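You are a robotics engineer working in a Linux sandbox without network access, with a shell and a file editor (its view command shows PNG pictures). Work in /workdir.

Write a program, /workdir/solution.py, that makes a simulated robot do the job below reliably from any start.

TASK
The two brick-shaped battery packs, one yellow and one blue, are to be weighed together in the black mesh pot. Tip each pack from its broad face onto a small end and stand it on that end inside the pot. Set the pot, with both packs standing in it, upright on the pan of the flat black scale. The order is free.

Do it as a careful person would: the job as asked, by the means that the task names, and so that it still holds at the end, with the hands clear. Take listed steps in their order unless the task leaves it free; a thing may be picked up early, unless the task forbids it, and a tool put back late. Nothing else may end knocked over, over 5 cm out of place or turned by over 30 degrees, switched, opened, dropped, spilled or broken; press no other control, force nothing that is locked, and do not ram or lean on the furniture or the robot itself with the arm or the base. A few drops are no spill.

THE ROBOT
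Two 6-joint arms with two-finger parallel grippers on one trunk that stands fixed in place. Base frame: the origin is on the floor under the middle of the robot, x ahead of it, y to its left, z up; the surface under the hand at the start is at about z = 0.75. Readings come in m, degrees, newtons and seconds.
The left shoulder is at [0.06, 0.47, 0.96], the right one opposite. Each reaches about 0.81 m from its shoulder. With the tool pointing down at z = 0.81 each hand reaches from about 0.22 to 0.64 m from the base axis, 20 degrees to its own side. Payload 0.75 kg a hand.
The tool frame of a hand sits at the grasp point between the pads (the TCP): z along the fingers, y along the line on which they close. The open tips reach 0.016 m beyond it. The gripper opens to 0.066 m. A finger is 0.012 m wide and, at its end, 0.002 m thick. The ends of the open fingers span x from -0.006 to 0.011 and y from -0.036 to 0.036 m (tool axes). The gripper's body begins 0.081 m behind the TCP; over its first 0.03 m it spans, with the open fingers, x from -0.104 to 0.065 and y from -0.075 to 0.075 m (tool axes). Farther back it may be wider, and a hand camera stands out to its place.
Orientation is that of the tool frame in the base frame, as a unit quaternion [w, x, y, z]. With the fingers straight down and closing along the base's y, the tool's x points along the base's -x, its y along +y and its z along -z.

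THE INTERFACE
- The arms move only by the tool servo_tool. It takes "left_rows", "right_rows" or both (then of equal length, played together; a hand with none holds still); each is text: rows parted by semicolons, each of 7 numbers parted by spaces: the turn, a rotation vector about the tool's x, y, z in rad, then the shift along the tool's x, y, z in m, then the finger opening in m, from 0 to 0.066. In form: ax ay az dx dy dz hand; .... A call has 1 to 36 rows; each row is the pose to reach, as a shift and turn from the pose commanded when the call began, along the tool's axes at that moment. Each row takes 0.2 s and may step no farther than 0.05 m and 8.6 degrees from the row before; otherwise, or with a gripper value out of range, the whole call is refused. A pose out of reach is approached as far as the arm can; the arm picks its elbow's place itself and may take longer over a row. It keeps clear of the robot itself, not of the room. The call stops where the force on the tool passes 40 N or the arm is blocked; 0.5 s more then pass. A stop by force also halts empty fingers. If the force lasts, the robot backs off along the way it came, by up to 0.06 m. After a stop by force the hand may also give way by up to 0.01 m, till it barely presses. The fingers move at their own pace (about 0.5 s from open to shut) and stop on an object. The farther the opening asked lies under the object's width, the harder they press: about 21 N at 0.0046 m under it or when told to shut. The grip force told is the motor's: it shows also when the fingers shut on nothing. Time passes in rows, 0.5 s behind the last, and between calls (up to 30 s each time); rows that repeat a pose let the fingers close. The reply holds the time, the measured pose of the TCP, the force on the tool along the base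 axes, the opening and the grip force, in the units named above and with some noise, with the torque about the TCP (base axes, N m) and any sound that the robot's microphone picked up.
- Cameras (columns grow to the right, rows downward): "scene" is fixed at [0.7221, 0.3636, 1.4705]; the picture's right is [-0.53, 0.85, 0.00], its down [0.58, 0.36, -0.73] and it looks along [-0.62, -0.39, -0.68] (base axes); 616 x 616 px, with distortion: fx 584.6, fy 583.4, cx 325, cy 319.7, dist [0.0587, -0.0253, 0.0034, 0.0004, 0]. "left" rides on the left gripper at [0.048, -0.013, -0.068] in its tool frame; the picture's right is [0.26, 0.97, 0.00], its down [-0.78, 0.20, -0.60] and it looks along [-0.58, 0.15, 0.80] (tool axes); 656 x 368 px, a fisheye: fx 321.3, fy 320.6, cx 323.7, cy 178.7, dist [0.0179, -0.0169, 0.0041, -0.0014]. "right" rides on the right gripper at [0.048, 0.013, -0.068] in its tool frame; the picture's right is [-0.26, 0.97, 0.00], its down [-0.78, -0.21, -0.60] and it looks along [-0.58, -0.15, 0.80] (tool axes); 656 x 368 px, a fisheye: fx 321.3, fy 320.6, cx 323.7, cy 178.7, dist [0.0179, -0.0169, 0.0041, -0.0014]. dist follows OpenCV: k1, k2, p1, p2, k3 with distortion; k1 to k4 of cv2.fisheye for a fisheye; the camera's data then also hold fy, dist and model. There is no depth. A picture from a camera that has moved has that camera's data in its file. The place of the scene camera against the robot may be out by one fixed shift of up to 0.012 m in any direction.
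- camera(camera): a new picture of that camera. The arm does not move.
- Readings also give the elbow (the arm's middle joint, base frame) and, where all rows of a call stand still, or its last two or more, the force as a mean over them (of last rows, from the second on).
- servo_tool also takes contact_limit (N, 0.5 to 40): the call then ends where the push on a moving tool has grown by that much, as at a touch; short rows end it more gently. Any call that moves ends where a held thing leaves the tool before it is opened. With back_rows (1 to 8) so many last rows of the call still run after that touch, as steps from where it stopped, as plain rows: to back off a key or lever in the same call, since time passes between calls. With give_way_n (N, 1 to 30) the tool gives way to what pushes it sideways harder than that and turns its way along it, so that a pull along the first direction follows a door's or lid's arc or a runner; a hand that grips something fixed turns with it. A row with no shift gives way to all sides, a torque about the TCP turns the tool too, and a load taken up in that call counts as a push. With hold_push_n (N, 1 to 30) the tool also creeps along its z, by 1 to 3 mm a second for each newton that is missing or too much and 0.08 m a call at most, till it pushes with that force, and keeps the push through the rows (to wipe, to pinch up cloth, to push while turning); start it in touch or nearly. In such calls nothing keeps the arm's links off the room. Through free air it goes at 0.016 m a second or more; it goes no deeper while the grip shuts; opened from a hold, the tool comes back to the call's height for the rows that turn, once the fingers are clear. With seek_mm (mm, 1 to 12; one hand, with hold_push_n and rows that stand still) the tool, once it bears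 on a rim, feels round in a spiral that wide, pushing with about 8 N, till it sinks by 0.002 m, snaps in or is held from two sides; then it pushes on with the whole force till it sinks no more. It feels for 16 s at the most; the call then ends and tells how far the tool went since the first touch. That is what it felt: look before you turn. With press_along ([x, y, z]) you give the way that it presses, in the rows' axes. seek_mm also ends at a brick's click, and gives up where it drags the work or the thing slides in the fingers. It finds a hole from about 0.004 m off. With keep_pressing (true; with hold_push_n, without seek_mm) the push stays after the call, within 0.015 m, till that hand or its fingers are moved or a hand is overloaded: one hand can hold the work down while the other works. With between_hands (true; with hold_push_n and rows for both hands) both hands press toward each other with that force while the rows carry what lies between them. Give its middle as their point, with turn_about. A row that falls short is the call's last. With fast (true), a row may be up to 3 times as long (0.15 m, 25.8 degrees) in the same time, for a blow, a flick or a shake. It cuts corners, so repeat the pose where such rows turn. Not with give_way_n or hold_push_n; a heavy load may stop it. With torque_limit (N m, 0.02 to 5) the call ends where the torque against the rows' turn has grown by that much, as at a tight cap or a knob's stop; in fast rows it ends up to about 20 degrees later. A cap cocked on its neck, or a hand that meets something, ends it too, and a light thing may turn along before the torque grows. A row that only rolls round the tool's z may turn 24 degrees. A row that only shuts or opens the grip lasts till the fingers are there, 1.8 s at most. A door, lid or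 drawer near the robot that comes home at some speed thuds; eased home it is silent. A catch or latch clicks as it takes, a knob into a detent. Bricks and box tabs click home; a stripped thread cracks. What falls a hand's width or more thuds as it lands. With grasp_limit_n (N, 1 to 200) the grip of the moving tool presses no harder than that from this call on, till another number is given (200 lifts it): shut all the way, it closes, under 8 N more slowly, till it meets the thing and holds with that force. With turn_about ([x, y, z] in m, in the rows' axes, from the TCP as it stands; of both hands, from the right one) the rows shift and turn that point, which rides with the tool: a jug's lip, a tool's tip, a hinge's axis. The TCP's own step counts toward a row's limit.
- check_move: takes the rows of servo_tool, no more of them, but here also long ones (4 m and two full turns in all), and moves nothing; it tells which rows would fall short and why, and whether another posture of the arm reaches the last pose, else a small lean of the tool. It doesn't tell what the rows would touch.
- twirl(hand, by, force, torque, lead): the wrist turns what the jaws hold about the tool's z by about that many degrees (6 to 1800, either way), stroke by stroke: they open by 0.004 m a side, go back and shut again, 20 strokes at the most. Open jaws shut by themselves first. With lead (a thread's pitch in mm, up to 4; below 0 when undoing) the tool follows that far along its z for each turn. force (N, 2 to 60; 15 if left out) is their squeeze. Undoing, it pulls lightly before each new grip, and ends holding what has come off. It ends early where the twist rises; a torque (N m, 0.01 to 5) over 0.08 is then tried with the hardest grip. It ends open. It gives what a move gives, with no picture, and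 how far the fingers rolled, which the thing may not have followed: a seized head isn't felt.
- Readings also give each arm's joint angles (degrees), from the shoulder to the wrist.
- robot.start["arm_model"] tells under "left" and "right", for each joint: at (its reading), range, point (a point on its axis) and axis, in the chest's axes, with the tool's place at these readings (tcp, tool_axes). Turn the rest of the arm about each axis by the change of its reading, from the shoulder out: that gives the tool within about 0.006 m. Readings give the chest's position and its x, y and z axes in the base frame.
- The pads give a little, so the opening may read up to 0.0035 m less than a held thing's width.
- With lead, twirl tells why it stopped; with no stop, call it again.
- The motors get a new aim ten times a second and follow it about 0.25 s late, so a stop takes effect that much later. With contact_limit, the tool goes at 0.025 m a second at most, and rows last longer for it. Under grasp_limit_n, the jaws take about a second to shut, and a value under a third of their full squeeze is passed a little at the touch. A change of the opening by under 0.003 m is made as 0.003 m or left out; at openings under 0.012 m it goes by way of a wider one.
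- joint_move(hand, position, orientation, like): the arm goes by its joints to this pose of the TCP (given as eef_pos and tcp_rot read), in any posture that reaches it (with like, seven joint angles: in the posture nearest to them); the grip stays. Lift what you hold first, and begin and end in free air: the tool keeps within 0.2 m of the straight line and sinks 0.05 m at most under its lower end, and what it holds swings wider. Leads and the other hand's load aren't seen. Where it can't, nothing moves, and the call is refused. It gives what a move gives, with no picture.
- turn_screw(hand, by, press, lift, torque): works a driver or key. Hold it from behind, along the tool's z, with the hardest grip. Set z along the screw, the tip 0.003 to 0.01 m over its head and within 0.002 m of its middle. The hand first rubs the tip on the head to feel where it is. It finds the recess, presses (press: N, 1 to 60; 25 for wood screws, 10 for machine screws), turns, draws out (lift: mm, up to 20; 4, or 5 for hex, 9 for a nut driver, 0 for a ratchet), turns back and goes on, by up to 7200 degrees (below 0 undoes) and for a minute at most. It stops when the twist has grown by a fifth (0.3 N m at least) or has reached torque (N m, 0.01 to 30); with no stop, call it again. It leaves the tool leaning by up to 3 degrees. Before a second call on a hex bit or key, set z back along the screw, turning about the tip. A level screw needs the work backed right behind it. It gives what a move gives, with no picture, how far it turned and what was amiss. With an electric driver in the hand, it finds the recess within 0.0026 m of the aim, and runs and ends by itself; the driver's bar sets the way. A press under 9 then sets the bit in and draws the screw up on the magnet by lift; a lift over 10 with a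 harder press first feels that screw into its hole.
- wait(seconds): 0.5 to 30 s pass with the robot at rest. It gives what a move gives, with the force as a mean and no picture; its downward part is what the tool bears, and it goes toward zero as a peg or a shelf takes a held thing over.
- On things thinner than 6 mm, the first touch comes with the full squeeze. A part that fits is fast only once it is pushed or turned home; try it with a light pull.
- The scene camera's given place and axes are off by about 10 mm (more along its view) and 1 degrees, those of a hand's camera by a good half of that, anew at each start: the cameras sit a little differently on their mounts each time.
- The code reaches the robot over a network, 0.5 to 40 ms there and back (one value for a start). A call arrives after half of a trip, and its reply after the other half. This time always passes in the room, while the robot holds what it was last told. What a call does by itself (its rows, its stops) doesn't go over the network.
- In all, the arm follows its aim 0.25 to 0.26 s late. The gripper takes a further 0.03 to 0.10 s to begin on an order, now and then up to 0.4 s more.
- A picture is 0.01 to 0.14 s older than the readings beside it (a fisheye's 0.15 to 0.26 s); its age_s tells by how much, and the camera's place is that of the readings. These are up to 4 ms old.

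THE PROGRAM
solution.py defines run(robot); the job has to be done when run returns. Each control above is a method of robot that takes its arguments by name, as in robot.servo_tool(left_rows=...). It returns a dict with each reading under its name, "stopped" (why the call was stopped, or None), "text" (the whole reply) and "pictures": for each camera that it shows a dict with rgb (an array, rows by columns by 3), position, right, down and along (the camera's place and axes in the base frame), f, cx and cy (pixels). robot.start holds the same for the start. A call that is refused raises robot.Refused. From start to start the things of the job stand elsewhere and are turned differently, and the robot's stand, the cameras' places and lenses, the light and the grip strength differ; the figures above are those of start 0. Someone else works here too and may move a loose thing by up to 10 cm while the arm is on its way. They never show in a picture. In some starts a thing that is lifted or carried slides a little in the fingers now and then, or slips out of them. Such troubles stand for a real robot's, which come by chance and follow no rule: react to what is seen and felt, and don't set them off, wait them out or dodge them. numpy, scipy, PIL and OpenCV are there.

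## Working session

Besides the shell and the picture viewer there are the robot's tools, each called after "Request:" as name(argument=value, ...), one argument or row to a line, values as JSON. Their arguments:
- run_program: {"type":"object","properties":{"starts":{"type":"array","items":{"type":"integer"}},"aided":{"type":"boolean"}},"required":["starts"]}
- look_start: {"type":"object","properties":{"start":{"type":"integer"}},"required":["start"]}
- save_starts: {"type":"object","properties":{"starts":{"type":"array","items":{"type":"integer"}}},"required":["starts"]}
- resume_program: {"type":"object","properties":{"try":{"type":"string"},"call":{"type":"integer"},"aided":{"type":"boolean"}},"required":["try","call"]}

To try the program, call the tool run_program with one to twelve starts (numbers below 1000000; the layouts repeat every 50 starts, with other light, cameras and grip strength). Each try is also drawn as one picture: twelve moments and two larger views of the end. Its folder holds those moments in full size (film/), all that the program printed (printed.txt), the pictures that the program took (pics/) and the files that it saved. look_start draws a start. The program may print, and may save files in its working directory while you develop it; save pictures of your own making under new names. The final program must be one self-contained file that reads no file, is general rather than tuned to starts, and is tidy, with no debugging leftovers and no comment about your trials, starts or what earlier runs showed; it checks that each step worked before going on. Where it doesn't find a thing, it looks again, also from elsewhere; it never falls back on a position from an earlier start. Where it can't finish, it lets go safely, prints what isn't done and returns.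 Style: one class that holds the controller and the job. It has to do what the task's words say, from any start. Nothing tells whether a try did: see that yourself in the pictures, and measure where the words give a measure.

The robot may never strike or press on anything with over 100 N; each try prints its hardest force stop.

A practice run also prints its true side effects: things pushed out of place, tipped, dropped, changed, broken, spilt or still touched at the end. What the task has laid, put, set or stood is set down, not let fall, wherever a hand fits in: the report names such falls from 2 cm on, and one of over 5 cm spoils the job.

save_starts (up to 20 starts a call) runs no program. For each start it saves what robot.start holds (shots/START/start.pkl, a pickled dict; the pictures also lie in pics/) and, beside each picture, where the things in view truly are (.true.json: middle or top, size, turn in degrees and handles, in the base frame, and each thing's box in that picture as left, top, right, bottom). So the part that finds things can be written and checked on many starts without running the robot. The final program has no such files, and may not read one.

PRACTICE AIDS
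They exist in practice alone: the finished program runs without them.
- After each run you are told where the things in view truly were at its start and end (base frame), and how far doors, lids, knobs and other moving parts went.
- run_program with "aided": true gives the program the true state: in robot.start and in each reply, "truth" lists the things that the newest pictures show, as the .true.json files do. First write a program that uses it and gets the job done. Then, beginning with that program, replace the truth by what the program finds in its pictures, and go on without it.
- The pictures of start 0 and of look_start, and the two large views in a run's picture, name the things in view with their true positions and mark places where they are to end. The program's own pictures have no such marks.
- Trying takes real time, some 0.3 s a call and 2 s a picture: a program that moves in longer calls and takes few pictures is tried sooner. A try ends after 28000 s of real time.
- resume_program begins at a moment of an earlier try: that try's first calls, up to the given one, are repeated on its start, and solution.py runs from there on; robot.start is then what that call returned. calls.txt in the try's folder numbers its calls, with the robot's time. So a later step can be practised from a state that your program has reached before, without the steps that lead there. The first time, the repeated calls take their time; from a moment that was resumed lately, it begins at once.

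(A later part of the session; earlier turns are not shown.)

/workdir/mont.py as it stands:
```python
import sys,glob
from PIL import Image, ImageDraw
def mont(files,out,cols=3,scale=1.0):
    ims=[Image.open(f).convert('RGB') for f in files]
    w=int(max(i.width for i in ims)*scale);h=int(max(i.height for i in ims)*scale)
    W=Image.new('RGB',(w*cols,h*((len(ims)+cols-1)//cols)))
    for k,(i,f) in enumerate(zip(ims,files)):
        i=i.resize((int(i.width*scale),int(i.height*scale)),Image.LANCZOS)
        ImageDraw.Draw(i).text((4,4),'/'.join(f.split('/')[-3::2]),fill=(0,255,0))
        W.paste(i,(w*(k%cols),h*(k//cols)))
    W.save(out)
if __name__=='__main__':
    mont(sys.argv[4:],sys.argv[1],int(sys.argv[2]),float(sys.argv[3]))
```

View /workdir/m.png

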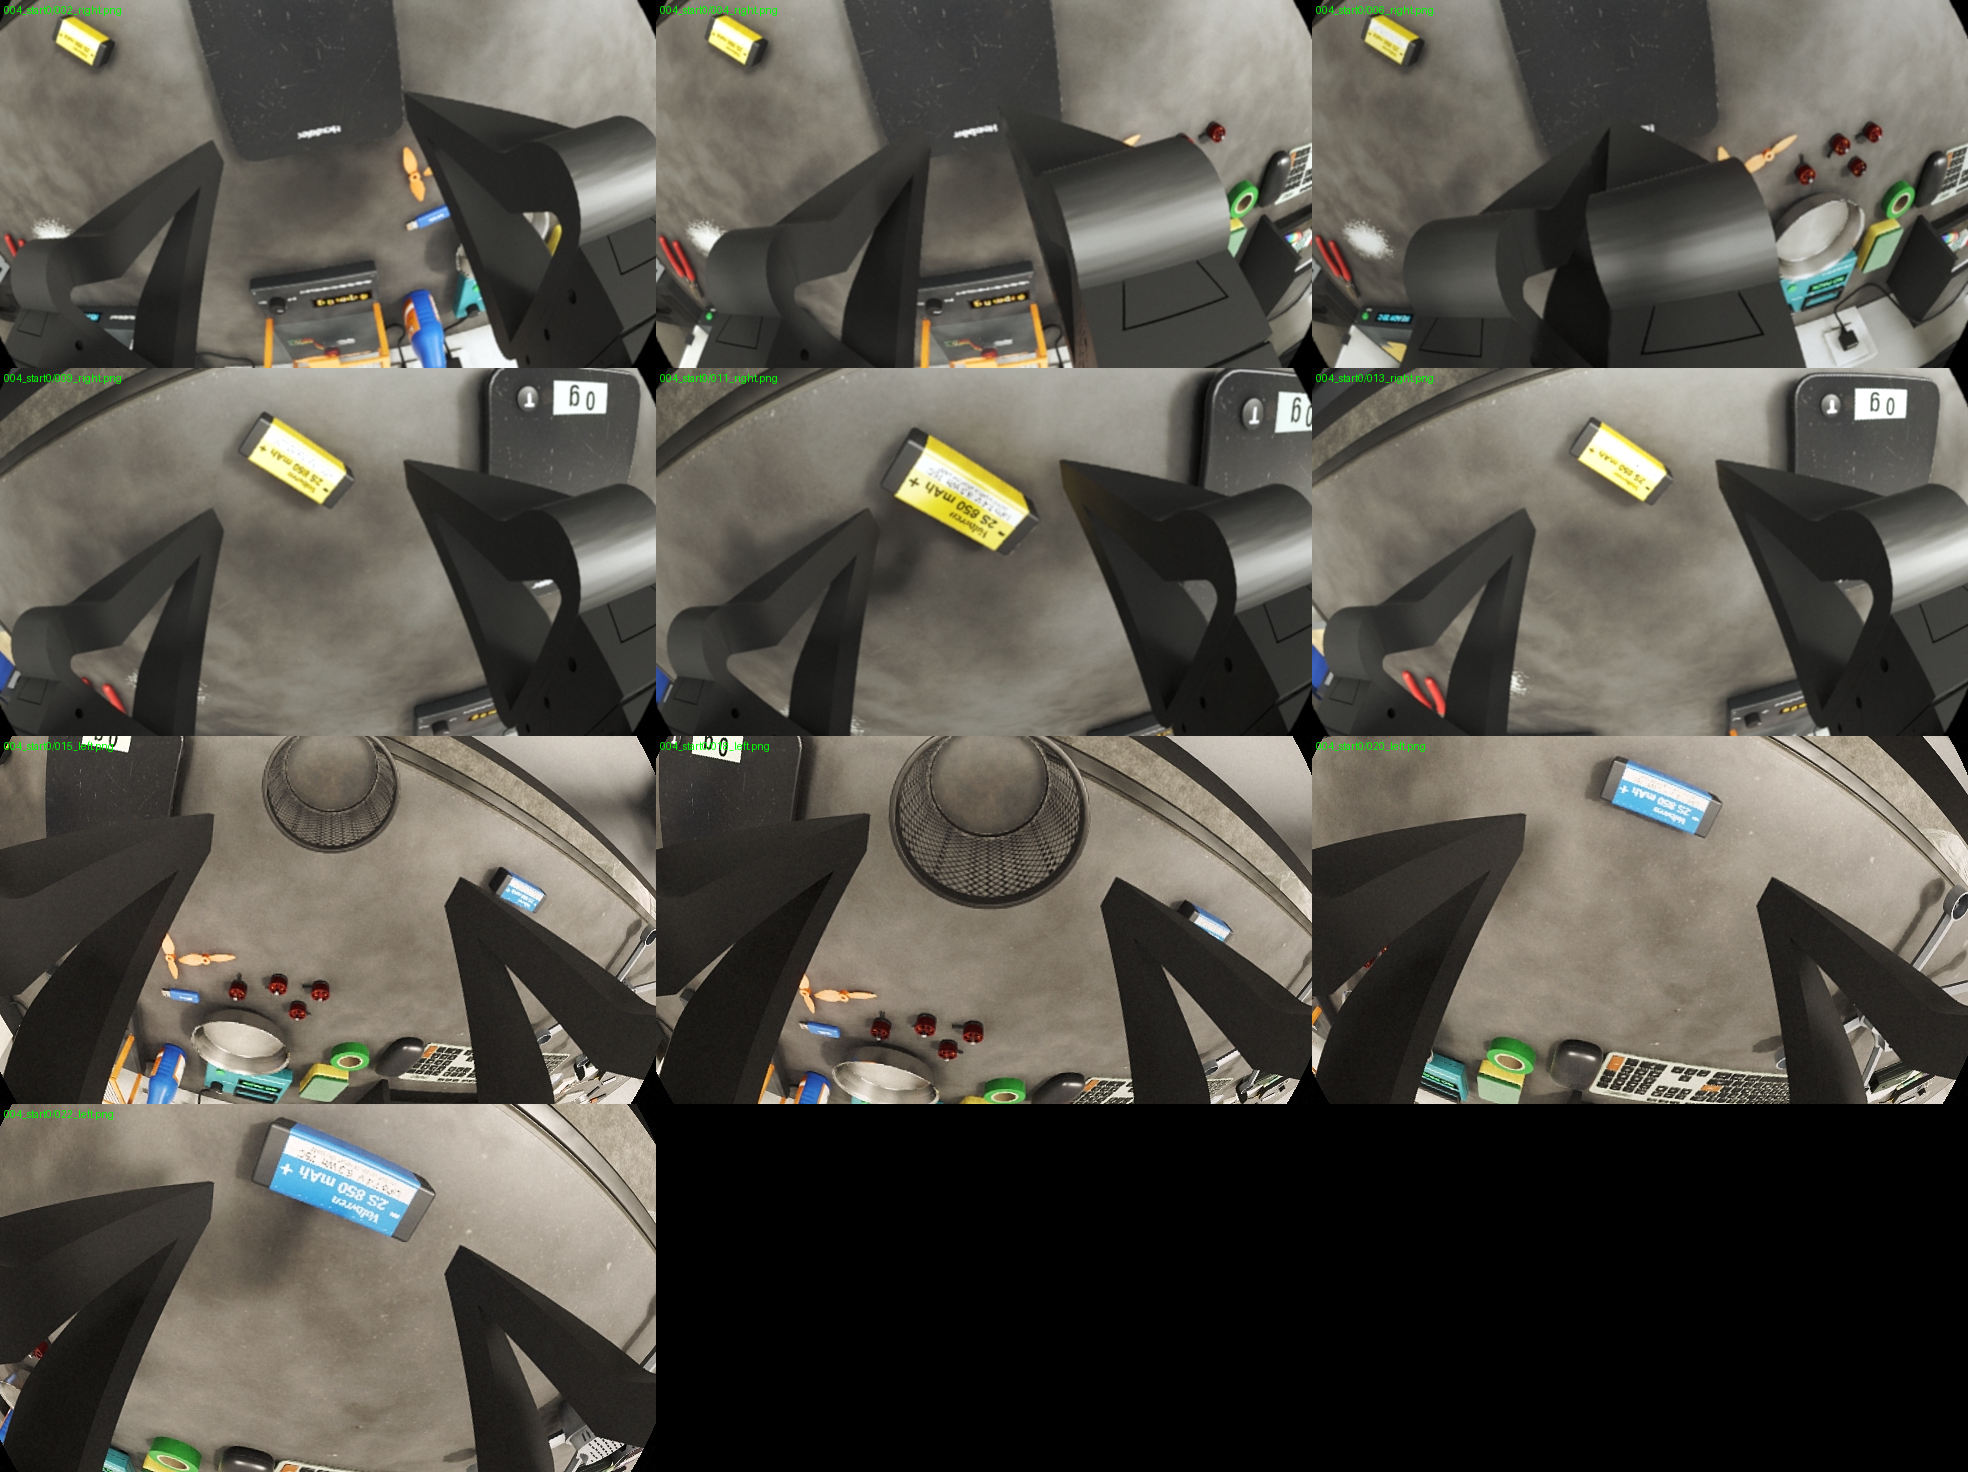

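```bash
cd /workdir; python3 -c "
import pickle
L=pickle.load(open('runs/004_start0/log.pkl','rb'))
for r in L[:8]:
    print([k for k in r][:5], list(r['pictures']))
print(L[7]['truth'])
print(L[6]['truth'])
"; cat shots/0/pics/000_left.true.json | head -c 2500
```

```text
['stopped', 'text', 'time_s', 'left_eef_pos', 'left_tcp_rot'] []
['stopped', 'text', 'taken', 'truth', 'pictures'] ['right']
['stopped', 'text', 'time_s', 'left_eef_pos', 'left_tcp_rot'] []
['stopped', 'text', 'taken', 'truth', 'pictures'] ['right']
['stopped', 'text', 'time_s', 'left_eef_pos', 'left_tcp_rot'] []
['stopped', 'text', 'taken', 'truth', 'pictures'] ['right']
['stopped', 'text', 'time_s', 'left_eef_pos', 'left_tcp_rot'] []
['stopped', 'text', 'taken', 'truth', 'pictures'] ['right']
[{'name': 'yellow battery pack', 'centre': [0.285, -0.329, 0.76], 'size': [0.07, 0.026, 0.02], 'yaw': -138.0, 'tilt': 0, 'foot_top_z': [0.75, 0.77]}, {'name': 'pen pot', 'top': [0.244, 0.093, 0.754], 'size': [0.055, 0.055], 'yaw': -154.0}, {'name': 'blue battery pack', 'centre': [0.277, 0.327, 0.76], 'size': [0.07, 0.026, 0.02], 'yaw': -90.0, 'tilt': 0, 'foot_top_z': [0.75, 0.77]}, {'name': 'pen pot', 'centre': [0.244, 0.093, 0.799], 'size': [0.08, 0.08, 0.098], 'yaw': -154.0, 'tilt': 0, 'foot_top_z': [0.75, 0.848]}, {'name': 'parts scale pan', 'top': [0.368, -0.12, 0.768], 'size': [0.146, 0.14], 'yaw': -90.0}, {'name': 'parts scale tare button', 'centre': [0.264, -0.175, 0.769], 'handles': [[0.264, -0.175, 0.771]], 'moves': 'slides', 'axis': [0.0, 0.0, -1.0], 'now': -0.0, 'shut_open': [0.0, 0.002]}, {'name': 'parts scale', 'centre': [0.35, -0.12, 0.759], 'size': [0.17, 0.22, 0.018], 'yaw': -90.0, 'tilt': 0, 'foot_top_z': [0.75, 0.768]}, {'name': 'brushless motor', 'centre': [0.499, 0.168, 0.762], 'size': [0.037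, 0.023, 0.024], 'yaw': -70.0, 'tilt': 0, 'foot_top_z': [0.75, 0.775]}, {'name': 'brushless motor', 'centre': [0.512, 0.119, 0.762], 'size': [0.037, 0.023, 0.024], 'yaw': -25.0, 'tilt': 0, 'foot_top_z': [0.75, 0.775]}, {'name': 'brushless motor', 'centre': [0.549, 0.166, 0.762], 'size': [0.037, 0.023, 0.024], 'yaw': 60.0, 'tilt': 0, 'foot_top_z': [0.75, 0.775]}, {'name': 'orange propeller', 'centre': [0.505, 0.025, 0.753], 'size': [0.08, 0.014, 0.006], 'yaw': -62.0, 'tilt': 0, 'foot_top_z': [0.75, 0.756]}, {'name': 'brushless motor', 'centre': [0.531, 0.074, 0.762], 'size': [0.037, 0.023, 0.024], 'yaw': -170.0, 'tilt': 0, 'foot_top_z': [0.75, 0.775]}, {'name': 'orange propeller', 'centre': [0.523, -0.023, 0.753], 'size': [0.08, 0.014, 0.006], 'yaw': 13.0, 'tilt': 0, 'foot_top_z': [0.75, 0.756]}, {'name': 'usb stick', 'centre': [0.593, -0.005, 0.754], 'size': [0.058, 0.018, 0.009], 'yaw': -75.0, 'tilt': 0, 'foot_top_z': [0.75, 0.759]}, {'name': 'throttle dial', 'centre': [0.682, -0.226, 0.787], 'handles': [[0.682, -0.226, 0.789]], 'moves': 'turns', 'axis': [0.0, 0.0, -1.0], 'pivot': [0.682, -0.226, 0.778], 'now': 0.0, 'shut_open': [0.0, 180.0]}, {'name': 'steel parts dish', 'centre': [0.638, 0.1, 0.771], 'size': [0.15, 0.146, 0.042], 'yaw': -90.0, 'tilt': 0, 'foot_top_z': [0.75, 0.792]}]
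[{'name': 'yellow battery pack', 'centre': [0.285, -0.329, 0.76], 'size': [0.07, 0.026, 0.02], 'yaw': -138.0, 'tilt': 0, 'foot_top_z': [0.75, 0.77]}, {'name': 'pen pot', 'top': [0.244, 0.093, 0.754], 'size': [0.055, 0.055], 'yaw': -154.0}, {'name': 'blue battery pack', 'centre': [0.277, 0.327, 0.76], 'size': [0.07, 0.026, 0.02], 'yaw': -90.0, 'tilt': 0, 'foot_top_z': [0.75, 0.77]}, {'name': 'pen pot', 'centre': [0.244, 0.093, 0.799], 'size': [0.08, 0.08, 0.098], 'yaw': -154.0, 'tilt': 0, 'foot_top_z': [0.75, 0.848]}, {'name': 'parts scale pan', 'top': [0.368, -0.12, 0.768], 'size': [0.146, 0.14], 'yaw': -90.0}, {'name': 'parts scale tare button', 'centre': [0.264, -0.175, 0.769], 'handles': [[0.264, -0.175, 0.771]], 'moves': 'slides', 'axis': [0.0, 0.0, -1.0], 'now': -0.0, 'shut_open': [0.0, 0.002]}, {'name': 'parts scale', 'centre': [0.35, -0.12, 0.759], 'size': [0.17, 0.22, 0.018], 'yaw': -90.0, 'tilt': 0, 'foot_top_z': [0.75, 0.768]}, {'name': 'brushless motor', 'centre': [0.499, 0.168, 0.762], 'size': [0.037, 0.023, 0.024], 'yaw': -70.0, 'tilt': 0, 'foot_top_z': [0.75, 0.775]}, {'name': 'brushless motor', 'centre': [0.512, 0.119, 0.762], 'size': [0.037, 0.023, 0.024], 'yaw': -25.0, 'tilt': 0, 'foot_top_z': [0.75, 0.775]}, {'name': 'brushless motor', 'centre': [0.549, 0.166, 0.762], 'size': [0.037, 0.023, 0.024], 'yaw': 60.0, 'tilt': 0, 'foot_top_z': [0.75, 0.775]}, {'name': 'orange propeller', 'centre': [0.505, 0.025, 0.753], 'size': [0.08, 0.014, 0.006], 'yaw': -62.0, 'tilt': 0, 'foot_top_z': [0.75, 0.756]}, {'name': 'brushless motor', 'centre': [0.531, 0.074, 0.762], 'size': [0.037, 0.023, 0.024], 'yaw': -170.0, 'tilt': 0, 'foot_top_z': [0.75, 0.775]}, {'name': 'orange propeller', 'centre': [0.523, -0.023, 0.753], 'size': [0.08, 0.014, 0.006], 'yaw': 13.0, 'tilt':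 0, 'foot_top_z': [0.75, 0.756]}, {'name': 'usb stick', 'centre': [0.593, -0.005, 0.754], 'size': [0.058, 0.018, 0.009], 'yaw': -75.0, 'tilt': 0, 'foot_top_z': [0.75, 0.759]}, {'name': 'steel parts dish', 'centre': [0.638, 0.1, 0.771], 'size': [0.15, 0.146, 0.042], 'yaw': -90.0, 'tilt': 0, 'foot_top_z': [0.75, 0.792]}]
{"time_s": 0.0, "things": [{"name": "yellow battery pack", "centre": [0.285, -0.329, 0.76], "size": [0.07, 0.026, 0.02], "yaw": -138.0, "tilt": 0, "foot_top_z": [0.75, 0.77], "box": [-5, -99, 64, -12]}, {"name": "pen pot", "top": [0.244, 0.093, 0.754], "size": [0.055, 0.055], "yaw": -154.0}, {"name": "blue battery pack", "centre": [0.277, 0.327, 0.76], "size": [0.07, 0.026, 0.02], "yaw": -90.0, "tilt": 0, "foot_top_z": [0.75, 0.77], "box": [459, 30, 522, 80]}, {"name": "pen pot", "centre": [0.244, 0.093, 0.799], "size": [0.08, 0.08, 0.098], "yaw": -154.0, "tilt": 0, "foot_top_z": [0.75, 0.848], "box": [245, -116, 362, -16]}, {"name": "parts scale pan", "top": [0.368, -0.12, 0.768], "size": [0.146, 0.14], "yaw": -90.0}, {"name": "parts scale", "centre": [0.35, -0.12, 0.759], "size": [0.17, 0.22, 0.018], "yaw": -90.0, "tilt": 0, "foot_top_z": [0.75, 0.768], "box": [24, -128, 210, 105]}, {"name": "parts scale tare button", "centre": [0.264, -0.175, 0.769], "handles": [[0.264, -0.175, 0.771]], "moves": "slides", "axis": [0.0, 0.0, -1.0], "now": -0.0, "shut_open": [0.0, 0.002], "box": [80, -83, 102, -61]}, {"name": "orange propeller", "centre": [0.523, -0.023, 0.753], "size": [0.08, 0.014, 0.006], "yaw": 13.0, "tilt": 0, "foot_top_z": [0.75, 0.756]}, {"name": "orange propeller", "centre": [0.505, 0.025, 0.753], "size": [0.08, 0.014, 0.006], "yaw": -62.0, "tilt": 0, "foot_top_z": [0.75, 0.756], "box": [197, 128, 226, 141]}, {"name": "brushless motor", "centre":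 [0.499, 0.168, 0.762], "size": [0.037, 0.023, 0.024], "yaw": -70.0, "tilt": 0, "foot_top_z": [0.75, 0.775], "box": [289, 154, 317, 176]}, {"name": "brushless motor", "centre": [0.512, 0.119, 0.762], "size": [0.037, 0.023, 0.024], "yaw": -25.0, "tilt": 0, "foot_top_z": [0.75, 0.775], "box": [254, 147, 277, 169]}, {"name": "brushless motor", "centre": [0.531, 0.074, 0.762], "size": [0.037, 0.023, 0.024], "yaw": -170.0, "tilt": 0, "foot_top_z": [0.75, 0.775], "box": [218, 148, 237, 179]}, {"name": "usb stick", "centre": [0.593, -0.005, 0.754], "size": [0.058, 0.018, 0.009], "yaw": -75.0, "tilt": 0, "foot_top_z": [0.75, 0.759], "box": [173, 176, 191, 188]}, {"name": "brushless motor", "centre": [0.549, 0.166, 0.762], "size": [0.037, 0.023, 0.024], "yaw": 60.0, "tilt": 0, "foot_top_z": [0.75, 0.775], "box": [278, 180, 301, 200]}, {"name": "throttle dial", "centre": [0.682, -0.226, 0.787], "handles": [[0.682, -0.226, 0.789]], "moves": "turns", "axis": [0.0, 0.0, -1.0], "pivot": [0.682, -0.226, 0.778], "now": 0.
```

```bash
cd /workdir; cat > kin.py <<'E'
import numpy as np
from scipy.spatial.transform import Rotation as Rot
J=[0,1,3,4,5,6]
def rv(w): return Rot.from_rotvec(w).as_matrix()
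def lg(R): return Rot.from_matrix(R).as_rotvec()
def pose(r,h):
    q=r[h+'_tcp_rot']; return np.array(r[h+'_eef_pos']),Rot.from_quat([q[1],q[2],q[3],q[0]]).as_matrix()
class Arm:
    def __init__(s,start,h):
        m=start['arm_model'][h]; c=np.array(start['chest position'])
        s.at=np.radians(m['at'])[J]; s.rng=np.radians(m['range'])[J]
        s.pt=np.array(m['point'])[J]+c; s.ax=np.array(m['axis'])[J]; s.ax/=np.linalg.norm(s.ax,axis=1)[:,None]
        s.tcp=np.array(m['tcp'])+c; s.R=Rot.from_matrix(np.array(m['tool_axes']).T).as_matrix()
    def fk(s,q,jac=False):
        R=np.eye(3);t=np.zeros(3);P=[];A=[]
        for i in range(6):
            P.append(R@s.pt[i]+t);A.append(R@s.ax[i])
            Q=rv(s.ax[i]*(q[i]-s.at[i])); t=t+R@(s.pt[i]-Q@s.pt[i]); R=R@Q
        p=R@s.tcp+t
        if jac:
            P=np.array(P);A=np.array(A)
            return p,R@s.R,np.vstack([np.cross(A,p-P).T,A.T]),P
        return p,R@s.R
    def ik(s,p,R,q):
        q=q.copy()
        for _ in range(50):
            p0,R0,Jm,_=s.fk(q,True); e=np.r_[p-p0,lg(R@R0.T)]
            if np.abs(e).max()<1e-6:break
            d=np.linalg.solve(Jm.T@Jm+1e-5*np.eye(6),Jm.T@e); q+=d*min(1,0.3/np.abs(d).max())
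        return q
def joints(r,h): return np.radians(r[h+'_joint angles'])[J]
E
cat > a1.py <<'E'
from kin import *
import pickle
np.set_printoptions(precision=2,suppress=True,linewidth=200)
S=pickle.load(open('shots/0/start.pkl','rb'));L=[r for r in pickle.load(open('runs/004_start0/log.pkl','rb')) if 'time_s' in r]
D=np.diag([-1.,1,-1])
C=[('right',[0.36,-0.12,0.95])]*3+[('right',[0.27,-0.33,z]) for z in(.87,.8,.9)]+[('left',[0.244,0.093,z]) for z in (.97,.9)]+[('left',[0.277,0.327,z]) for z in (.9,.82)]
prev={h:joints(S,h) for h in('left','right')}
for (h,p),r in zip(C,L):
    a=Arm(S,h); q=joints(r,h); qc=a.ik(np.array(p),D,q); pm,Rm=pose(r,h); pf,Rf=a.fk(q)
    print(h,'fkerr',(pf-pm)*1000,np.degrees(lg(Rf@Rm.T)),'dq',np.degrees(q-prev[h]),'lag',np.degrees(qc-q)); prev[h]=q
E
python3 a1.py
```

```text
right fkerr [-0.12 -0.05  0.09] [0.05 0.04 0.04] dq [-3.1  1.5  4.9  0.2 -7.9 -3.4] lag [-0.04  0.89  0.44 -0.16 -0.49 -0.08]
right fkerr [-0.76  0.09 -0.64] [-0.02  0.1   0.04] dq [ 0.   0.1  0.2  0.  -0.2  0. ] lag [-0.04  0.79  0.24 -0.16 -0.29 -0.08]
right fkerr [-0.37  0.43 -0.23] [ 0.1  -0.04  0.06] dq [ 0.   0.   0.  -0.1 -0.1  0. ] lag [-0.04  0.79  0.24 -0.06 -0.19 -0.08]
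right fkerr [-0.14 -0.15 -0.08] [-0.07 -0.04 -0.01] dq [-15.9 -27.2  56.6   0.5 -28.2 -16.2] lag [ 0.14 -0.79  0.36 -0.57  0.08  0.39]
right fkerr [-0.45  0.   -0.06] [-0.03  0.02 -0.02] dq [  0.4  10.6   4.4   0.  -16.5   0.3] lag [-0.26  1.18  0.1  -0.55 -0.14  0.07]
right fkerr [0.03 0.33 0.54] [ 0.09 -0.03  0.01] dq [  0.  -15.1  -6.    0.   23.   -0.1] lag [-0.26 -0.41 -0.88 -0.57  0.53  0.19]
left fkerr [ 0.12 -0.41 -0.1 ] [-0.07  0.    0.02] dq [ 12.8   0.2  14.7  -0.4 -16.2  12.7] lag [ 0.05  0.61  0.56  0.34 -0.54  0.19]
left fkerr [-0.27  0.17 -0.21] [ 0.04 -0.1   0.06] dq [  0.1   4.2   7.8   0.  -12.    0.2] lag [-0.05  0.76  0.47  0.34 -0.6  -0.02]
left fkerr [-0.41  0.2  -0.06] [0.06 0.1  0.05] dq [-30.5 -25.4  35.5   0.6  -8.8 -30.8] lag [-0.15 -0.9   0.4  -0.27 -0.16  0.19]
left fkerr [-0.05 -0.57  0.5 ] [-0.12 -0.14 -0.07] dq [ -0.2  10.4   6.1   0.2 -18.2  -0.2] lag [ 0.05  1.12  0.37 -0.46 -0.44  0.37]
```

```bash
cd /workdir; cat > devlib.py <<'E'
import pickle,time
DOWN=np.diag([-1.,1,-1])
def tool(yaw,tilt=0,side=0):
    # yaw: heading of the tool's -x; tilt>0: fingers point along the heading
    return rv([0,0,np.radians(yaw)])@rv([0,-np.radians(tilt),0])@rv([np.radians(side),0,0])@DOWN
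class Dev:
    def __init__(s,robot):
        s.robot=robot;s.log=[];s.cmd={h:pose(robot.start,h) for h in('left','right')};s.g={'left':.066,'right':.066};s.r=robot.start
        s.start={k:v for k,v in robot.start.items()}
    def go(s,h,p,R,g=None,step=0.03,hold=1,**kw):
        if g is not None:s.g[h]=g
        p0,R0=s.cmd[h]
        d=R0.T@(np.array(p)-p0); w=lg(R0.T@R)
        n=min(36-hold,int(max(np.linalg.norm(d)/step,np.linalg.norm(w)/0.14,1))+1)
        rows=';'.join(' '.join('%.5f'%v for v in [*(w*min(k,n)/n),*(d*min(k,n)/n),s.g[h]]) for k in range(1,n+1+hold))
        r=s.robot.servo_tool(**{h+'_rows':rows},**kw); s.r=r
        s.cmd[h]=(np.array(p),R)
        pm,Rm=pose(r,h)
        print(h,'t',r['time_s'],'err',np.round((pm-p)*1000,1),np.round(np.degrees(lg(Rm@R.T)),2),r['stopped'],r[h+'_contact_force'],r[h+'_gripper_width'],[v for k,v in r.items() if 'short' in k])
        s.log.append(dict(kind='move',h=h,cmd=s.cmd[h],r=r)); return r
    def cam(s,c):
        r=s.robot.camera(camera=c); s.log.append(dict(kind='cam',c=c,pic=r['pictures'][c],r=s.r,truth=r.get('truth')))
    def save(s): pickle.dump((s.start,s.log),open('log.pkl','wb'))
E
cat > body.py <<'E'
def run(robot):
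    d=Dev(robot)
    for h,sg in(('right',-1),('left',1)):
        o='left' if h=='right' else 'right'
        d.go(o,[0.30,-sg*0.42,1.0],tool(0))
        for x,y,z,yaw,tilt,side in [(.34,.12,1.0,0,0,0),(.30,.12,1.0,0,-25,0),(.3,.2,1.0,-30,-25,0),(.3,.3,1.0,-50,-20,0),(.3,.3,.93,-50,0,0),(.3,.3,.93,-50,-30,0),(.3,.2,.93,-50,-30,0),(.34,.1,.95,-50,0,0),(.34,.05,.95,-50,20,0),(.34,.05,.92,-50,40,0),(.34,.05,.92,-50,60,0),(.34,.05,.95,-50,0,0),
            (.34,.05,.95,-10,0,0),(.34,.05,.95,30,0,0),(.34,.05,.95,30,-20,0),(.34,.05,.95,30,20,0),(.4,.1,.95,70,0,0),(.4,.2,.95,110,0,0),(.4,.2,.95,110,-20,0),(.4,.2,.95,30,0,0),(.4,.2,.95,-50,0,0),(.45,.15,.95,-90,0,0),(.45,.15,.95,-140,0,0),(.45,.15,.95,-140,-20,0),(.45,.15,.95,-140,20,0),(.45,.2,.95,-90,-25,0),(.45,.3,.9,-50,-25,0),(.4,.35,.9,0,-25,0),(.34,.12,1.0,0,0,0)]:
            d.go(h,[x,sg*y,z],tool(sg*yaw,tilt,side));d.cam(h)
    d.go('right',[0.30,-0.2,1.0],tool(0))
    d.go('right',[0.36,-0.03,0.94],tool(90))
    d.go('left',[0.36,0.2,0.95],tool(-90,0))
    d.go('left',[0.36,0.08,0.95],tool(-90,54));d.cam('left')
    d.go('right',[0.36,-0.03,0.94],tool(90),0.026);d.cam('left')
    d.go('right',[0.36,-0.03,0.94],tool(0),0.0);d.cam('left')
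    d.cam('scene')
    d.save()
E
cat kin.py devlib.py body.py > solution.py
```

```text
(no output)
```

Request:
run_program(
  starts=[0,6],
  aided=true,
)

```text
start 0: the program ran to its end; ended at 128 s after 128 calls; force stops 0; side effects: none; picture: runs/005_start0/film.png
truly, at the start (base frame, m): yellow battery pack middle [0.285, -0.329, 0.76], turned -138.0 degrees; pen pot top [0.244, 0.093, 0.754], turned -154.0 degrees; blue battery pack middle [0.277, 0.327, 0.76], turned -90.0 degrees; pen pot middle [0.244, 0.093, 0.799], turned -154.0 degrees; parts scale pan top [0.368, -0.12, 0.768], turned -90.0 degrees; parts scale middle [0.35, -0.12, 0.759], turned -90.0 degrees; parts scale tare button middle [0.264, -0.175, 0.769], slid to -0.0 (shut 0.0, open 0.002); orange propeller middle [0.523, -0.023, 0.753], turned 13.0 degrees; orange propeller middle [0.505, 0.025, 0.753], turned -62.0 degrees; brushless motor middle [0.499, 0.168, 0.762], turned -70.0 degrees; brushless motor middle [0.512, 0.119, 0.762], turned -25.0 degrees; brushless motor middle [0.531, 0.074, 0.762], turned -170.0 degrees; usb stick middle [0.593, -0.005, 0.754], turned -75.0 degrees; brushless motor middle [0.549, 0.166, 0.762], turned 60.0 degrees; throttle dial middle [0.682, -0.226, 0.787], turned to 0.0 degrees (shut 0.0, open 180.0); steel parts dish middle [0.638, 0.1, 0.771], turned -90.0 degrees
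truly, at the end (base frame, m): yellow battery pack middle [0.285, -0.329, 0.76], turned -138.0 degrees; pen pot top [0.244, 0.093, 0.754], turned -154.0 degrees; blue battery pack middle [0.277, 0.327, 0.76], turned -90.0 degrees; pen pot middle [0.244, 0.093, 0.799], turned -154.0 degrees; parts scale pan top [0.368, -0.12, 0.768], turned -90.0 degrees; parts scale middle [0.35, -0.12, 0.759], turned -90.0 degrees; parts scale tare button middle [0.264, -0.175, 0.769], slid to -0.0 (shut 0.0, open 0.002); brushless motor middle [0.512, 0.119, 0.762], turned -25.0 degrees; orange propeller middle [0.505, 0.025, 0.753], turned -62.0 degrees; brushless motor middle [0.499, 0.168, 0.762], turned -70.0 degrees; orange propeller middle [0.523, -0.023, 0.753], turned 13.0 degrees; brushless motor middle [0.531, 0.074, 0.762], turned -170.0 degrees; brushless motor middle [0.549, 0.166, 0.762], turned 60.0 degrees; usb stick middle [0.593, -0.005, 0.754], turned -75.0 degrees; steel parts dish middle [0.638, 0.1, 0.771], turned -90.0 degrees; insulating tape middle [0.632, 0.275, 0.759], turned -90.0 degrees
truly, parts that move: parts scale tare button slides from 0 (shut) to 2 (open) mm: -0 at the start, -0 to -0 on the way, -0 at the end; throttle dial turns from 0 (shut) to 180 (open) degrees: 0 at the start, 0 to 0 on the way, 0 at the end; keypad point key slides from 0 (shut) to 1 (open) mm: -0 at the start, -0 to -0 on the way, -0 at the end; keypad zero key slides from 0 (shut) to 1 (open) mm: -0 at the start, -0 to -0 on the way, -0 at the end; keypad enter key slides from 0 (shut) to 1 (open) mm: -0 at the start, -0 to -0 on the way, -0 at the end; keypad three key slides from 0 (shut) to 1 (open) mm: -0 at the start, -0 to -0 on the way, -0 at the end; keypad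 two key slides from 0 (shut) to 1 (open) mm: -0 at the start, -0 to -0 on the way, -0 at the end; keypad one key slides from 0 (shut) to 1 (open) mm: -0 at the start, -0 to -0 on the way, -0 at the end
.06] None [-9.5, 13.4, -1.8] 0.0659 []
left t 72.1 err [-0.9  1.6 -9.9] [ 1.2   0.96 -0.05] None [-0.4, 1.5, -5.3] 0.0659 []
left t 73.5 err [  0.4  -0.1 -11.5] [ 1.35  1.07 -0.21] None [11.1, -15.2, -0.1] 0.0659 []
left t 74.9 err [  0.6   1.3 -10.2] [1.3  0.53 0.28] None [8.8, -13.0, -2.8] 0.0659 []
left t 76.0 err [ 1.7  1.8 -9.4] [10.08  8.01  0.38] None [7.7, -12.7, -5.3] 0.0659 []
left t 78.6 err [ 3.2 -3.8  1.9] [ 8.84  7.02 -0.04] None [-16.4, 21.8, -6.5] 0.0659 []
left t 80.4 err [ 3.9 -5.1  2.2] [ 8.82  7.29 -0.26] None [-2.1, 4.4, 1.2] 0.0659 []
left t 82.2 err [ 4.2 -5.2  1.5] [ 8.9   7.14 -0.31] None [5.9, -8.8, 6.3] 0.0659 []
left t 83.6 err [ 4.3 -5.1  2.5] [8.92 7.24 0.18] None [-19.4, 21.4, -4.5] 0.0659 []
left t 85.3 err [  4.3  -4.5 -15.1] [10.5   8.32 -0.07] None [14.1, -27.6, 1.6] 0.0659 []
left t 87.3 err [  3.   -4.7 -12.6] [10.18  8.67 -0.41] None [6.1, -9.0, -1.6] 0.0659 []
left t 89.1 err [ 4.4 -8.   4.3] [ 9.82  8.82 -0.74] None [16.9, -15.1, 1.6] 0.0659 []
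left t 90.5 err [ 5.4 -6.6  6.4] [ 9.54  8.73 -0.09] None [14.7, -12.2, 1.7] 0.0659 []
left t 93.5 err [ 4.4 -5.1 17.6] [8.26 7.32 0.53] None [-11.4, 9.8, -3.7] 0.0659 []
left t 96.2 err [ 4.5 -5.4 17.6] [8.52 7.42 0.22] None [-13.7, 12.0, -4.1] 0.0659 []
left t 98.0 err [ 4.1 -3.1  4.1] [8.6  7.47 0.57] None [-20.1, 17.6, -5.9] 0.0659 []
left t 100.2 err [ 4.3 -4.6  4.5] [8.65 7.42 0.18] None [-17.0, 14.4, -5.0] 0.0659 []
left t 101.6 err [  4.5  -4.1 -14.1] [ 9.88  9.07 -0.09] None [20.7, -21.2, 1.9] 0.0659 []
left t 103.4 err [ 3.8 -5.4  3.6] [ 8.74  6.97 -0.15] None [-24.9, 15.9, -5.3] 0.0659 []
left t 105.9 err [ 5.8 -4.6 10.5] [ 8.26  7.68 -0.13] None [-20.7, 20.4, -4.8] 0.0659 []
left t 107.7 err [-2.1 -1.4 12.7] [ 9.28  8.96 -0.47] None [17.9, -10.4, -3.3] 0.0659 []
left t 109.9 err [ 0.4 -1.8 31. ] [ 8.96  8.91 -0.93] None [18.6, -7.4, -2.1] 0.0659 []
left t 112.5 err [ 12.3 -10.   11.8] [8.61 7.35 0.23] None [-13.4, 17.8, -7.0] 0.0659 []
right t 114.9 err [12.7 12.5 30.7] [-8.5   7.23  0.  ] None [-10.8, -13.7, -8.5] 0.0659 []
right t 117.7 err [ 16.7 -32.5  14.5] [ -9.36   5.29 -17.59] None [9.6, -8.3, 7.4] 0.0659 []
left t 120.9 err [13.6 -3.2 13.8] [9.58 7.31 5.12] None [21.0, -11.3, 3.0] 0.0659 []
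left t 123.1 err [ 3.2 -7.   2. ] [ 9.25  7.51 -0.46] None [7.0, -4.6, 3.2] 0.0659 []
right t 124.5 err [ -4.8 -16.4   7.1] [ -9.43   6.34 -11.71] None [2.8, 6.0, 5.2] 0.026 []
right t 127.6 err [ -4.4 -18.    5.4] [ -9.77   6.67 -11.38] None [-8.9, -11.3, -3.5] 0.0 []

start 6: the program ran to its end; ended at 128 s after 128 calls; force stops 0; side effects: none; picture: runs/005_start6/film.png
truly, at the start (base frame, m): yellow battery pack middle [0.356, -0.269, 0.76], turned -30.0 degrees; pen pot top [0.392, 0.083, 0.754], turned 110.0 degrees; blue battery pack middle [0.398, 0.245, 0.76], turned 68.0 degrees; pen pot middle [0.392, 0.083, 0.799], turned 110.0 degrees; parts scale pan top [0.368, -0.12, 0.768], turned -90.0 degrees; parts scale middle [0.35, -0.12, 0.759], turned -90.0 degrees; parts scale tare button middle [0.264, -0.175, 0.769], slid to -0.0 (shut 0.0, open 0.002); brushless motor middle [0.499, 0.168, 0.762], turned -70.0 degrees; brushless motor middle [0.512, 0.119, 0.762], turned -25.0 degrees; orange propeller middle [0.505, 0.025, 0.753], turned -62.0 degrees; brushless motor middle [0.549, 0.166, 0.762], turned 60.0 degrees; brushless motor middle [0.531, 0.074, 0.762], turned -170.0 degrees; orange propeller middle [0.523, -0.023, 0.753], turned 13.0 degrees; usb stick middle [0.593, -0.005, 0.754], turned -75.0 degrees; throttle dial middle [0.682, -0.226, 0.787], turned to 0.0 degrees (shut 0.0, open 180.0); steel parts dish middle [0.638, 0.1, 0.771], turned -90.0 degrees
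truly, at the end (base frame, m): yellow battery pack middle [0.356, -0.269, 0.76], turned -30.0 degrees; pen pot top [0.392, 0.083, 0.754], turned 110.0 degrees; blue battery pack middle [0.398, 0.245, 0.76], turned 68.0 degrees; pen pot middle [0.392, 0.083, 0.799], turned 110.0 degrees; parts scale pan top [0.368, -0.12, 0.768], turned -90.0 degrees; parts scale middle [0.35, -0.12, 0.759], turned -90.0 degrees; parts scale tare button middle [0.264, -0.175, 0.769], slid to -0.0 (shut 0.0, open 0.002); brushless motor middle [0.512, 0.119, 0.762], turned -25.0 degrees; orange propeller middle [0.505, 0.025, 0.753], turned -62.0 degrees; brushless motor middle [0.499, 0.168, 0.762], turned -70.0 degrees; brushless motor middle [0.531, 0.074, 0.762], turned -170.0 degrees; orange propeller middle [0.523, -0.023, 0.753], turned 13.0 degrees; brushless motor middle [0.549, 0.166, 0.762], turned 60.0 degrees; usb stick middle [0.593, -0.005, 0.754], turned -75.0 degrees; steel parts dish middle [0.638, 0.1, 0.771], turned -90.0 degrees; insulating tape middle [0.632, 0.275, 0.759], turned -90.0 degrees
truly, parts that move: parts scale tare button slides from 0 (shut) to 2 (open) mm: -0 at the start, -0 to -0 on the way, -0 at the end; throttle dial turns from 0 (shut) to 180 (open) degrees: 0 at the start, 0 to 0 on the way, 0 at the end; keypad point key slides from 0 (shut) to 1 (open) mm: -0 at the start, -0 to -0 on the way, -0 at the end; keypad zero key slides from 0 (shut) to 1 (open) mm: -0 at the start, -0 to -0 on the way, -0 at the end; down arrow key slides from 0 (shut) to 1 (open) mm: -0 at the start, -0 to -0 on the way, -0 at the end; keypad enter key slides from 0 (shut) to 1 (open) mm: -0 at the start, -0 to -0 on the way, -0 at the end; keypad plus key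 slides from 0 (shut) to 1 (open) mm: -0 at the start, -0 to -0 on the way, -0 at the end; right shift key slides from 0 (shut) to 1 (open) mm: -0 at the start, -0 to -0 on the way, -0 at the end
 [-0.2  2.   2.5] [-0.37 -0.19  0.13] None [-11.4, 14.4, -2.2] 0.066 []
left t 72.6 err [ -0.8   3.7 -11.9] [1.61 1.27 0.2 ] None [-1.5, 2.7, -6.1] 0.066 []
left t 74.0 err [  1.2   1.2 -10.9] [ 1.34  0.82 -0.08] None [11.9, -17.3, 0.6] 0.066 []
left t 75.3 err [  1.4   1.2 -10.2] [1.39 0.65 0.54] None [10.1, -14.3, -3.7] 0.066 []
left t 76.6 err [ 2.2  1.  -8.2] [9.9  7.87 0.61] None [8.3, -14.3, -5.9] 0.066 []
left t 79.2 err [ 4.  -4.5  2.9] [8.9  7.12 0.06] None [-18.4, 26.1, -8.0] 0.066 []
left t 81.0 err [ 4.  -5.   2.2] [ 8.83  7.41 -0.49] None [-7.4, 9.5, -1.3] 0.066 []
left t 82.8 err [ 3.6 -4.7  3.1] [ 8.92  7.5  -0.06] None [-17.9, 25.6, -7.1] 0.066 []
left t 84.2 err [ 3.8 -5.   3.7] [8.73 7.07 0.23] None [-13.6, 15.1, -3.3] 0.066 []
left t 86.0 err [  5.7  -5.1 -13.8] [10.38  8.52  0.27] None [11.1, -17.5, -0.3] 0.066 []
left t 88.0 err [  2.6  -4.  -15.2] [10.5   9.04 -0.03] None [3.3, -4.5, -4.3] 0.066 []
left t 89.8 err [ 5.2 -6.9  5.2] [ 9.57  8.86 -0.16] None [18.0, -16.2, 2.9] 0.066 []
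left t 91.2 err [ 5.6 -6.9  6.8] [9.47 8.66 0.08] None [16.1, -12.4, 0.8] 0.066 []
left t 94.2 err [ 4.2 -4.6 17.8] [8.67 7.55 0.42] None [-16.4, 14.2, -6.5] 0.066 []
left t 97.0 err [ 4.5 -4.9 17.9] [8.57 7.52 0.47] None [-8.5, 7.1, -2.5] 0.066 []
left t 98.8 err [ 3.9 -3.6  2.8] [8.6  7.63 0.41] None [-24.7, 21.0, -6.3] 0.066 []
left t 101.0 err [ 4.1 -3.9  3.2] [8.77 7.47 0.22] None [-14.0, 10.9, -3.5] 0.066 []
left t 102.4 err [  4.6  -5.2 -13.7] [9.85 9.06 0.01] None [22.7, -24.6, 3.2] 0.066 []
left t 104.2 err [ 4.3 -4.4  3.8] [8.84 7.15 0.07] None [-29.0, 19.0, -6.7] 0.066 []
left t 106.8 err [ 5.3 -4.8 11.5] [8.18 7.72 0.05] None [-23.5, 22.3, -6.6] 0.066 []
left t 108.6 err [-1.3 -0.8 12.5] [ 9.41  9.19 -0.4 ] None [25.4, -13.7, -0.4] 0.066 []
left t 110.8 err [-0.5 -1.1 30.9] [ 8.76  9.05 -0.29] None [20.7, -7.0, -1.2] 0.066 []
left t 113.3 err [ 10.1 -12.6  12.4] [8.49 7.58 0.  ] None [-17.1, 21.3, -9.8] 0.066 []
right t 115.7 err [11.9 11.2 30. ] [-8.72  7.    0.11] None [-10.7, -13.9, -6.8] 0.066 []
right t 118.5 err [  8.5 -29.1  12. ] [ -9.53   5.29 -16.69] None [-11.4, -30.6, -5.3] 0.066 []
left t 121.6 err [14.8 -3.8 16.7] [9.1  6.98 5.93] None [26.4, -16.9, 6.7] 0.066 []
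left t 123.8 err [ 3.3 -5.7  0.3] [ 9.07  7.84 -0.17] None [8.7, -5.9, 3.3] 0.066 []
right t 125.2 err [ -5.7 -20.4   6.1] [-10.09   6.51 -12.53] None [-1.6, -2.8, -0.1] 0.0259 []
right t 128.4 err [ -4.7 -18.8   7.6] [ -9.66   6.21 -12.54] None [-5.0, -5.2, -0.1] 0.0 []
```

```bash
cd /workdir; ls runs/005_start6/pics/*.png | tail -5; python3 mont.py m.png 2 1.4 $(ls runs/005_start6/pics/*.png | tail -4);  python3 mont.py m0.png 5 0.55 $(ls runs/005_start6/pics/*right.png); head -32 runs/005_start6/printed.txt; grep -i short runs/005_start6/printed.txt | head; python3 -c "
import pickle
S,L=pickle.load(open('runs/005_start6/log.pkl','rb'))
for l in L:
    if l['kind']=='move':
        ex=[x for x in l['r']['text'].split('\n') if not x.startswith(('left_','right_','time','chest')) and 'allow a turn' not in x]
        if ex: print(l['r']['time_s'],ex,l['r'][l['h']+'_joint angles'])
"
```

```text
runs/005_start6/pics/137_left.png
runs/005_start6/pics/143_left.png
runs/005_start6/pics/145_left.png
runs/005_start6/pics/148_left.png
runs/005_start6/pics/149_scene.png
left t 2.8 err [ 0.9 -0.8 -1.9] [-0.34  0.46  0.23] None [13.9, -4.6, 2.0] 0.066 []
right t 4.1 err [-1.  -1.9  3.6] [ 0.23 -0.23  0.11] None [-11.2, -15.0, -7.7] 0.066 []
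right t 5.7 err [-0.8 -0.4  2.7] [-0.05 -0.63 -0.22] None [-13.8, -13.6, -6.7] 0.066 []
right t 7.3 err [ 1.8  3.5 -7.3] [-0.65  0.54 -0.09] None [13.9, 14.4, 1.5] 0.066 []
right t 8.9 err [ 0.   2.3 -3.5] [-0.36  0.55 -0.13] None [12.5, 11.9, 2.5] 0.066 []
right t 10.3 err [-0.2  1.4 -2.4] [-0.35  0.47  0.05] None [12.5, 9.3, 0.8] 0.066 []
right t 11.9 err [-0.6 -0.3  2.4] [ 0.67 -0.57 -0.15] None [-11.0, -9.3, -2.2] 0.066 []
right t 13.5 err [ 0.1 -1.2  2.3] [ 0.35 -0.73 -0.17] None [-11.0, -13.6, -2.5] 0.066 []
right t 15.1 err [ -2.2  -4.  -14.7] [-1.96  1.49  0.05] None [1.1, -0.5, -6.8] 0.066 []
right t 16.5 err [  0.9  -0.2 -11.9] [-1.46  0.77  0.16] None [10.9, 17.2, -0.3] 0.066 []
right t 17.9 err [  1.4  -1.6 -10.8] [-1.53  0.5   0.03] None [8.8, 14.3, -3.3] 0.066 []
right t 18.9 err [ 2.4 -0.4 -9.2] [-10.14   7.93  -0.73] None [8.0, 14.0, -5.4] 0.066 []
right t 21.6 err [4.1 4.8 2.2] [-8.89  7.12  0.04] None [-17.7, -25.0, -7.1] 0.066 []
right t 23.4 err [4.3 5.2 1.2] [-9.04  7.16  0.15] None [-4.8, -8.3, -0.7] 0.066 []
right t 25.1 err [4.  5.2 1.1] [-9.1   7.31  0.17] None [-15.6, -23.4, -6.7] 0.066 []
right t 26.6 err [4.6 5.4 4.1] [-8.88  6.51 -0.22] None [-13.6, -15.4, -3.8] 0.066 []
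right t 28.3 err [  4.8   4.9 -14.3] [-10.56   8.45  -0.07] None [15.7, 29.3, 3.0] 0.066 []
right t 30.3 err [  3.    5.4 -11.7] [-10.29   8.33   0.51] None [-3.5, -2.8, -6.3] 0.066 []
right t 32.1 err [4.9 7.6 4. ] [-9.53  8.6   0.26] None [17.3, 16.4, 2.5] 0.066 []
right t 33.5 err [5.1 6.4 6.1] [-9.62  8.72 -0.24] None [16.7, 11.7, 2.2] 0.066 []
right t 36.5 err [ 4.6  5.2 17.7] [-8.51  7.27 -0.28] None [-14.2, -12.4, -5.0] 0.066 []
right t 39.3 err [ 4.4  5.6 17.5] [-8.63  7.37 -0.32] None [-8.6, -8.0, -1.7] 0.066 []
right t 41.1 err [4.1 3.3 3.6] [-8.69  7.22 -0.41] None [-22.8, -19.3, -7.5] 0.066 []
right t 43.3 err [4.2 4.5 4. ] [-8.58  7.28 -0.18] None [-11.5, -10.4, -2.2] 0.066 []
right t 44.7 err [  4.9   5.2 -14.3] [-10.16   8.91  -0.08] None [22.2, 23.8, 2.0] 0.066 []
right t 46.5 err [3.8 5.8 4.8] [-8.84  7.15 -0.07] None [-13.2, -8.3, -1.8] 0.066 []
right t 49.1 err [ 5.   5.  11.4] [-8.49  7.63  0.3 ] None [-23.6, -23.9, -6.6] 0.066 []
right t 50.9 err [-1.4 -0.1 13.1] [-9.39  9.19  0.5 ] None [23.7, 15.0, -0.4] 0.066 []
right t 53.1 err [ 0.7  1.2 30.3] [-9.09  8.8   0.37] None [20.3, 6.0, -0.4] 0.066 []
right t 55.7 err [11.  12.4 12.2] [-8.72  7.23  0.23] None [-15.2, -19.3, -9.3] 0.066 []
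right t 58.7 err [17.8 20.2 58.1] [-8.49  7.8   0.11] None [13.3, 6.4, 3.6] 0.066 []
left t 61.6 err [-0.9  2.1  3.3] [-0.11  0.    0.23] None [-12.4, 15.1, -8.0] 0.066 []
18.9 ["right hand out of reach, approached as far as the arm can: row 2 (row 2: the arm can't take that pose from this posture; short by 0.0 m and 5.0 degrees)"] [59.0, 13.8, 0.0, 115.6, -61.4, 8.4, 67.3]
76.6 ["left hand out of reach, approached as far as the arm can: row 2 (row 2: the arm can't take that pose from this posture; short by 0.0 m and 5.0 degrees)"] [58.9, 13.6, 0.0, 115.8, -62.4, 8.1, 68.2]
118.5 ['right hand out of reach, approached as far as the arm can: row 11 (row 11: the arm would meet the other arm; short by 0.011 m and 5.0 degrees)'] [53.0, 44.2, 0.0, 43.0, 0.1, 103.7, -20.3]
```

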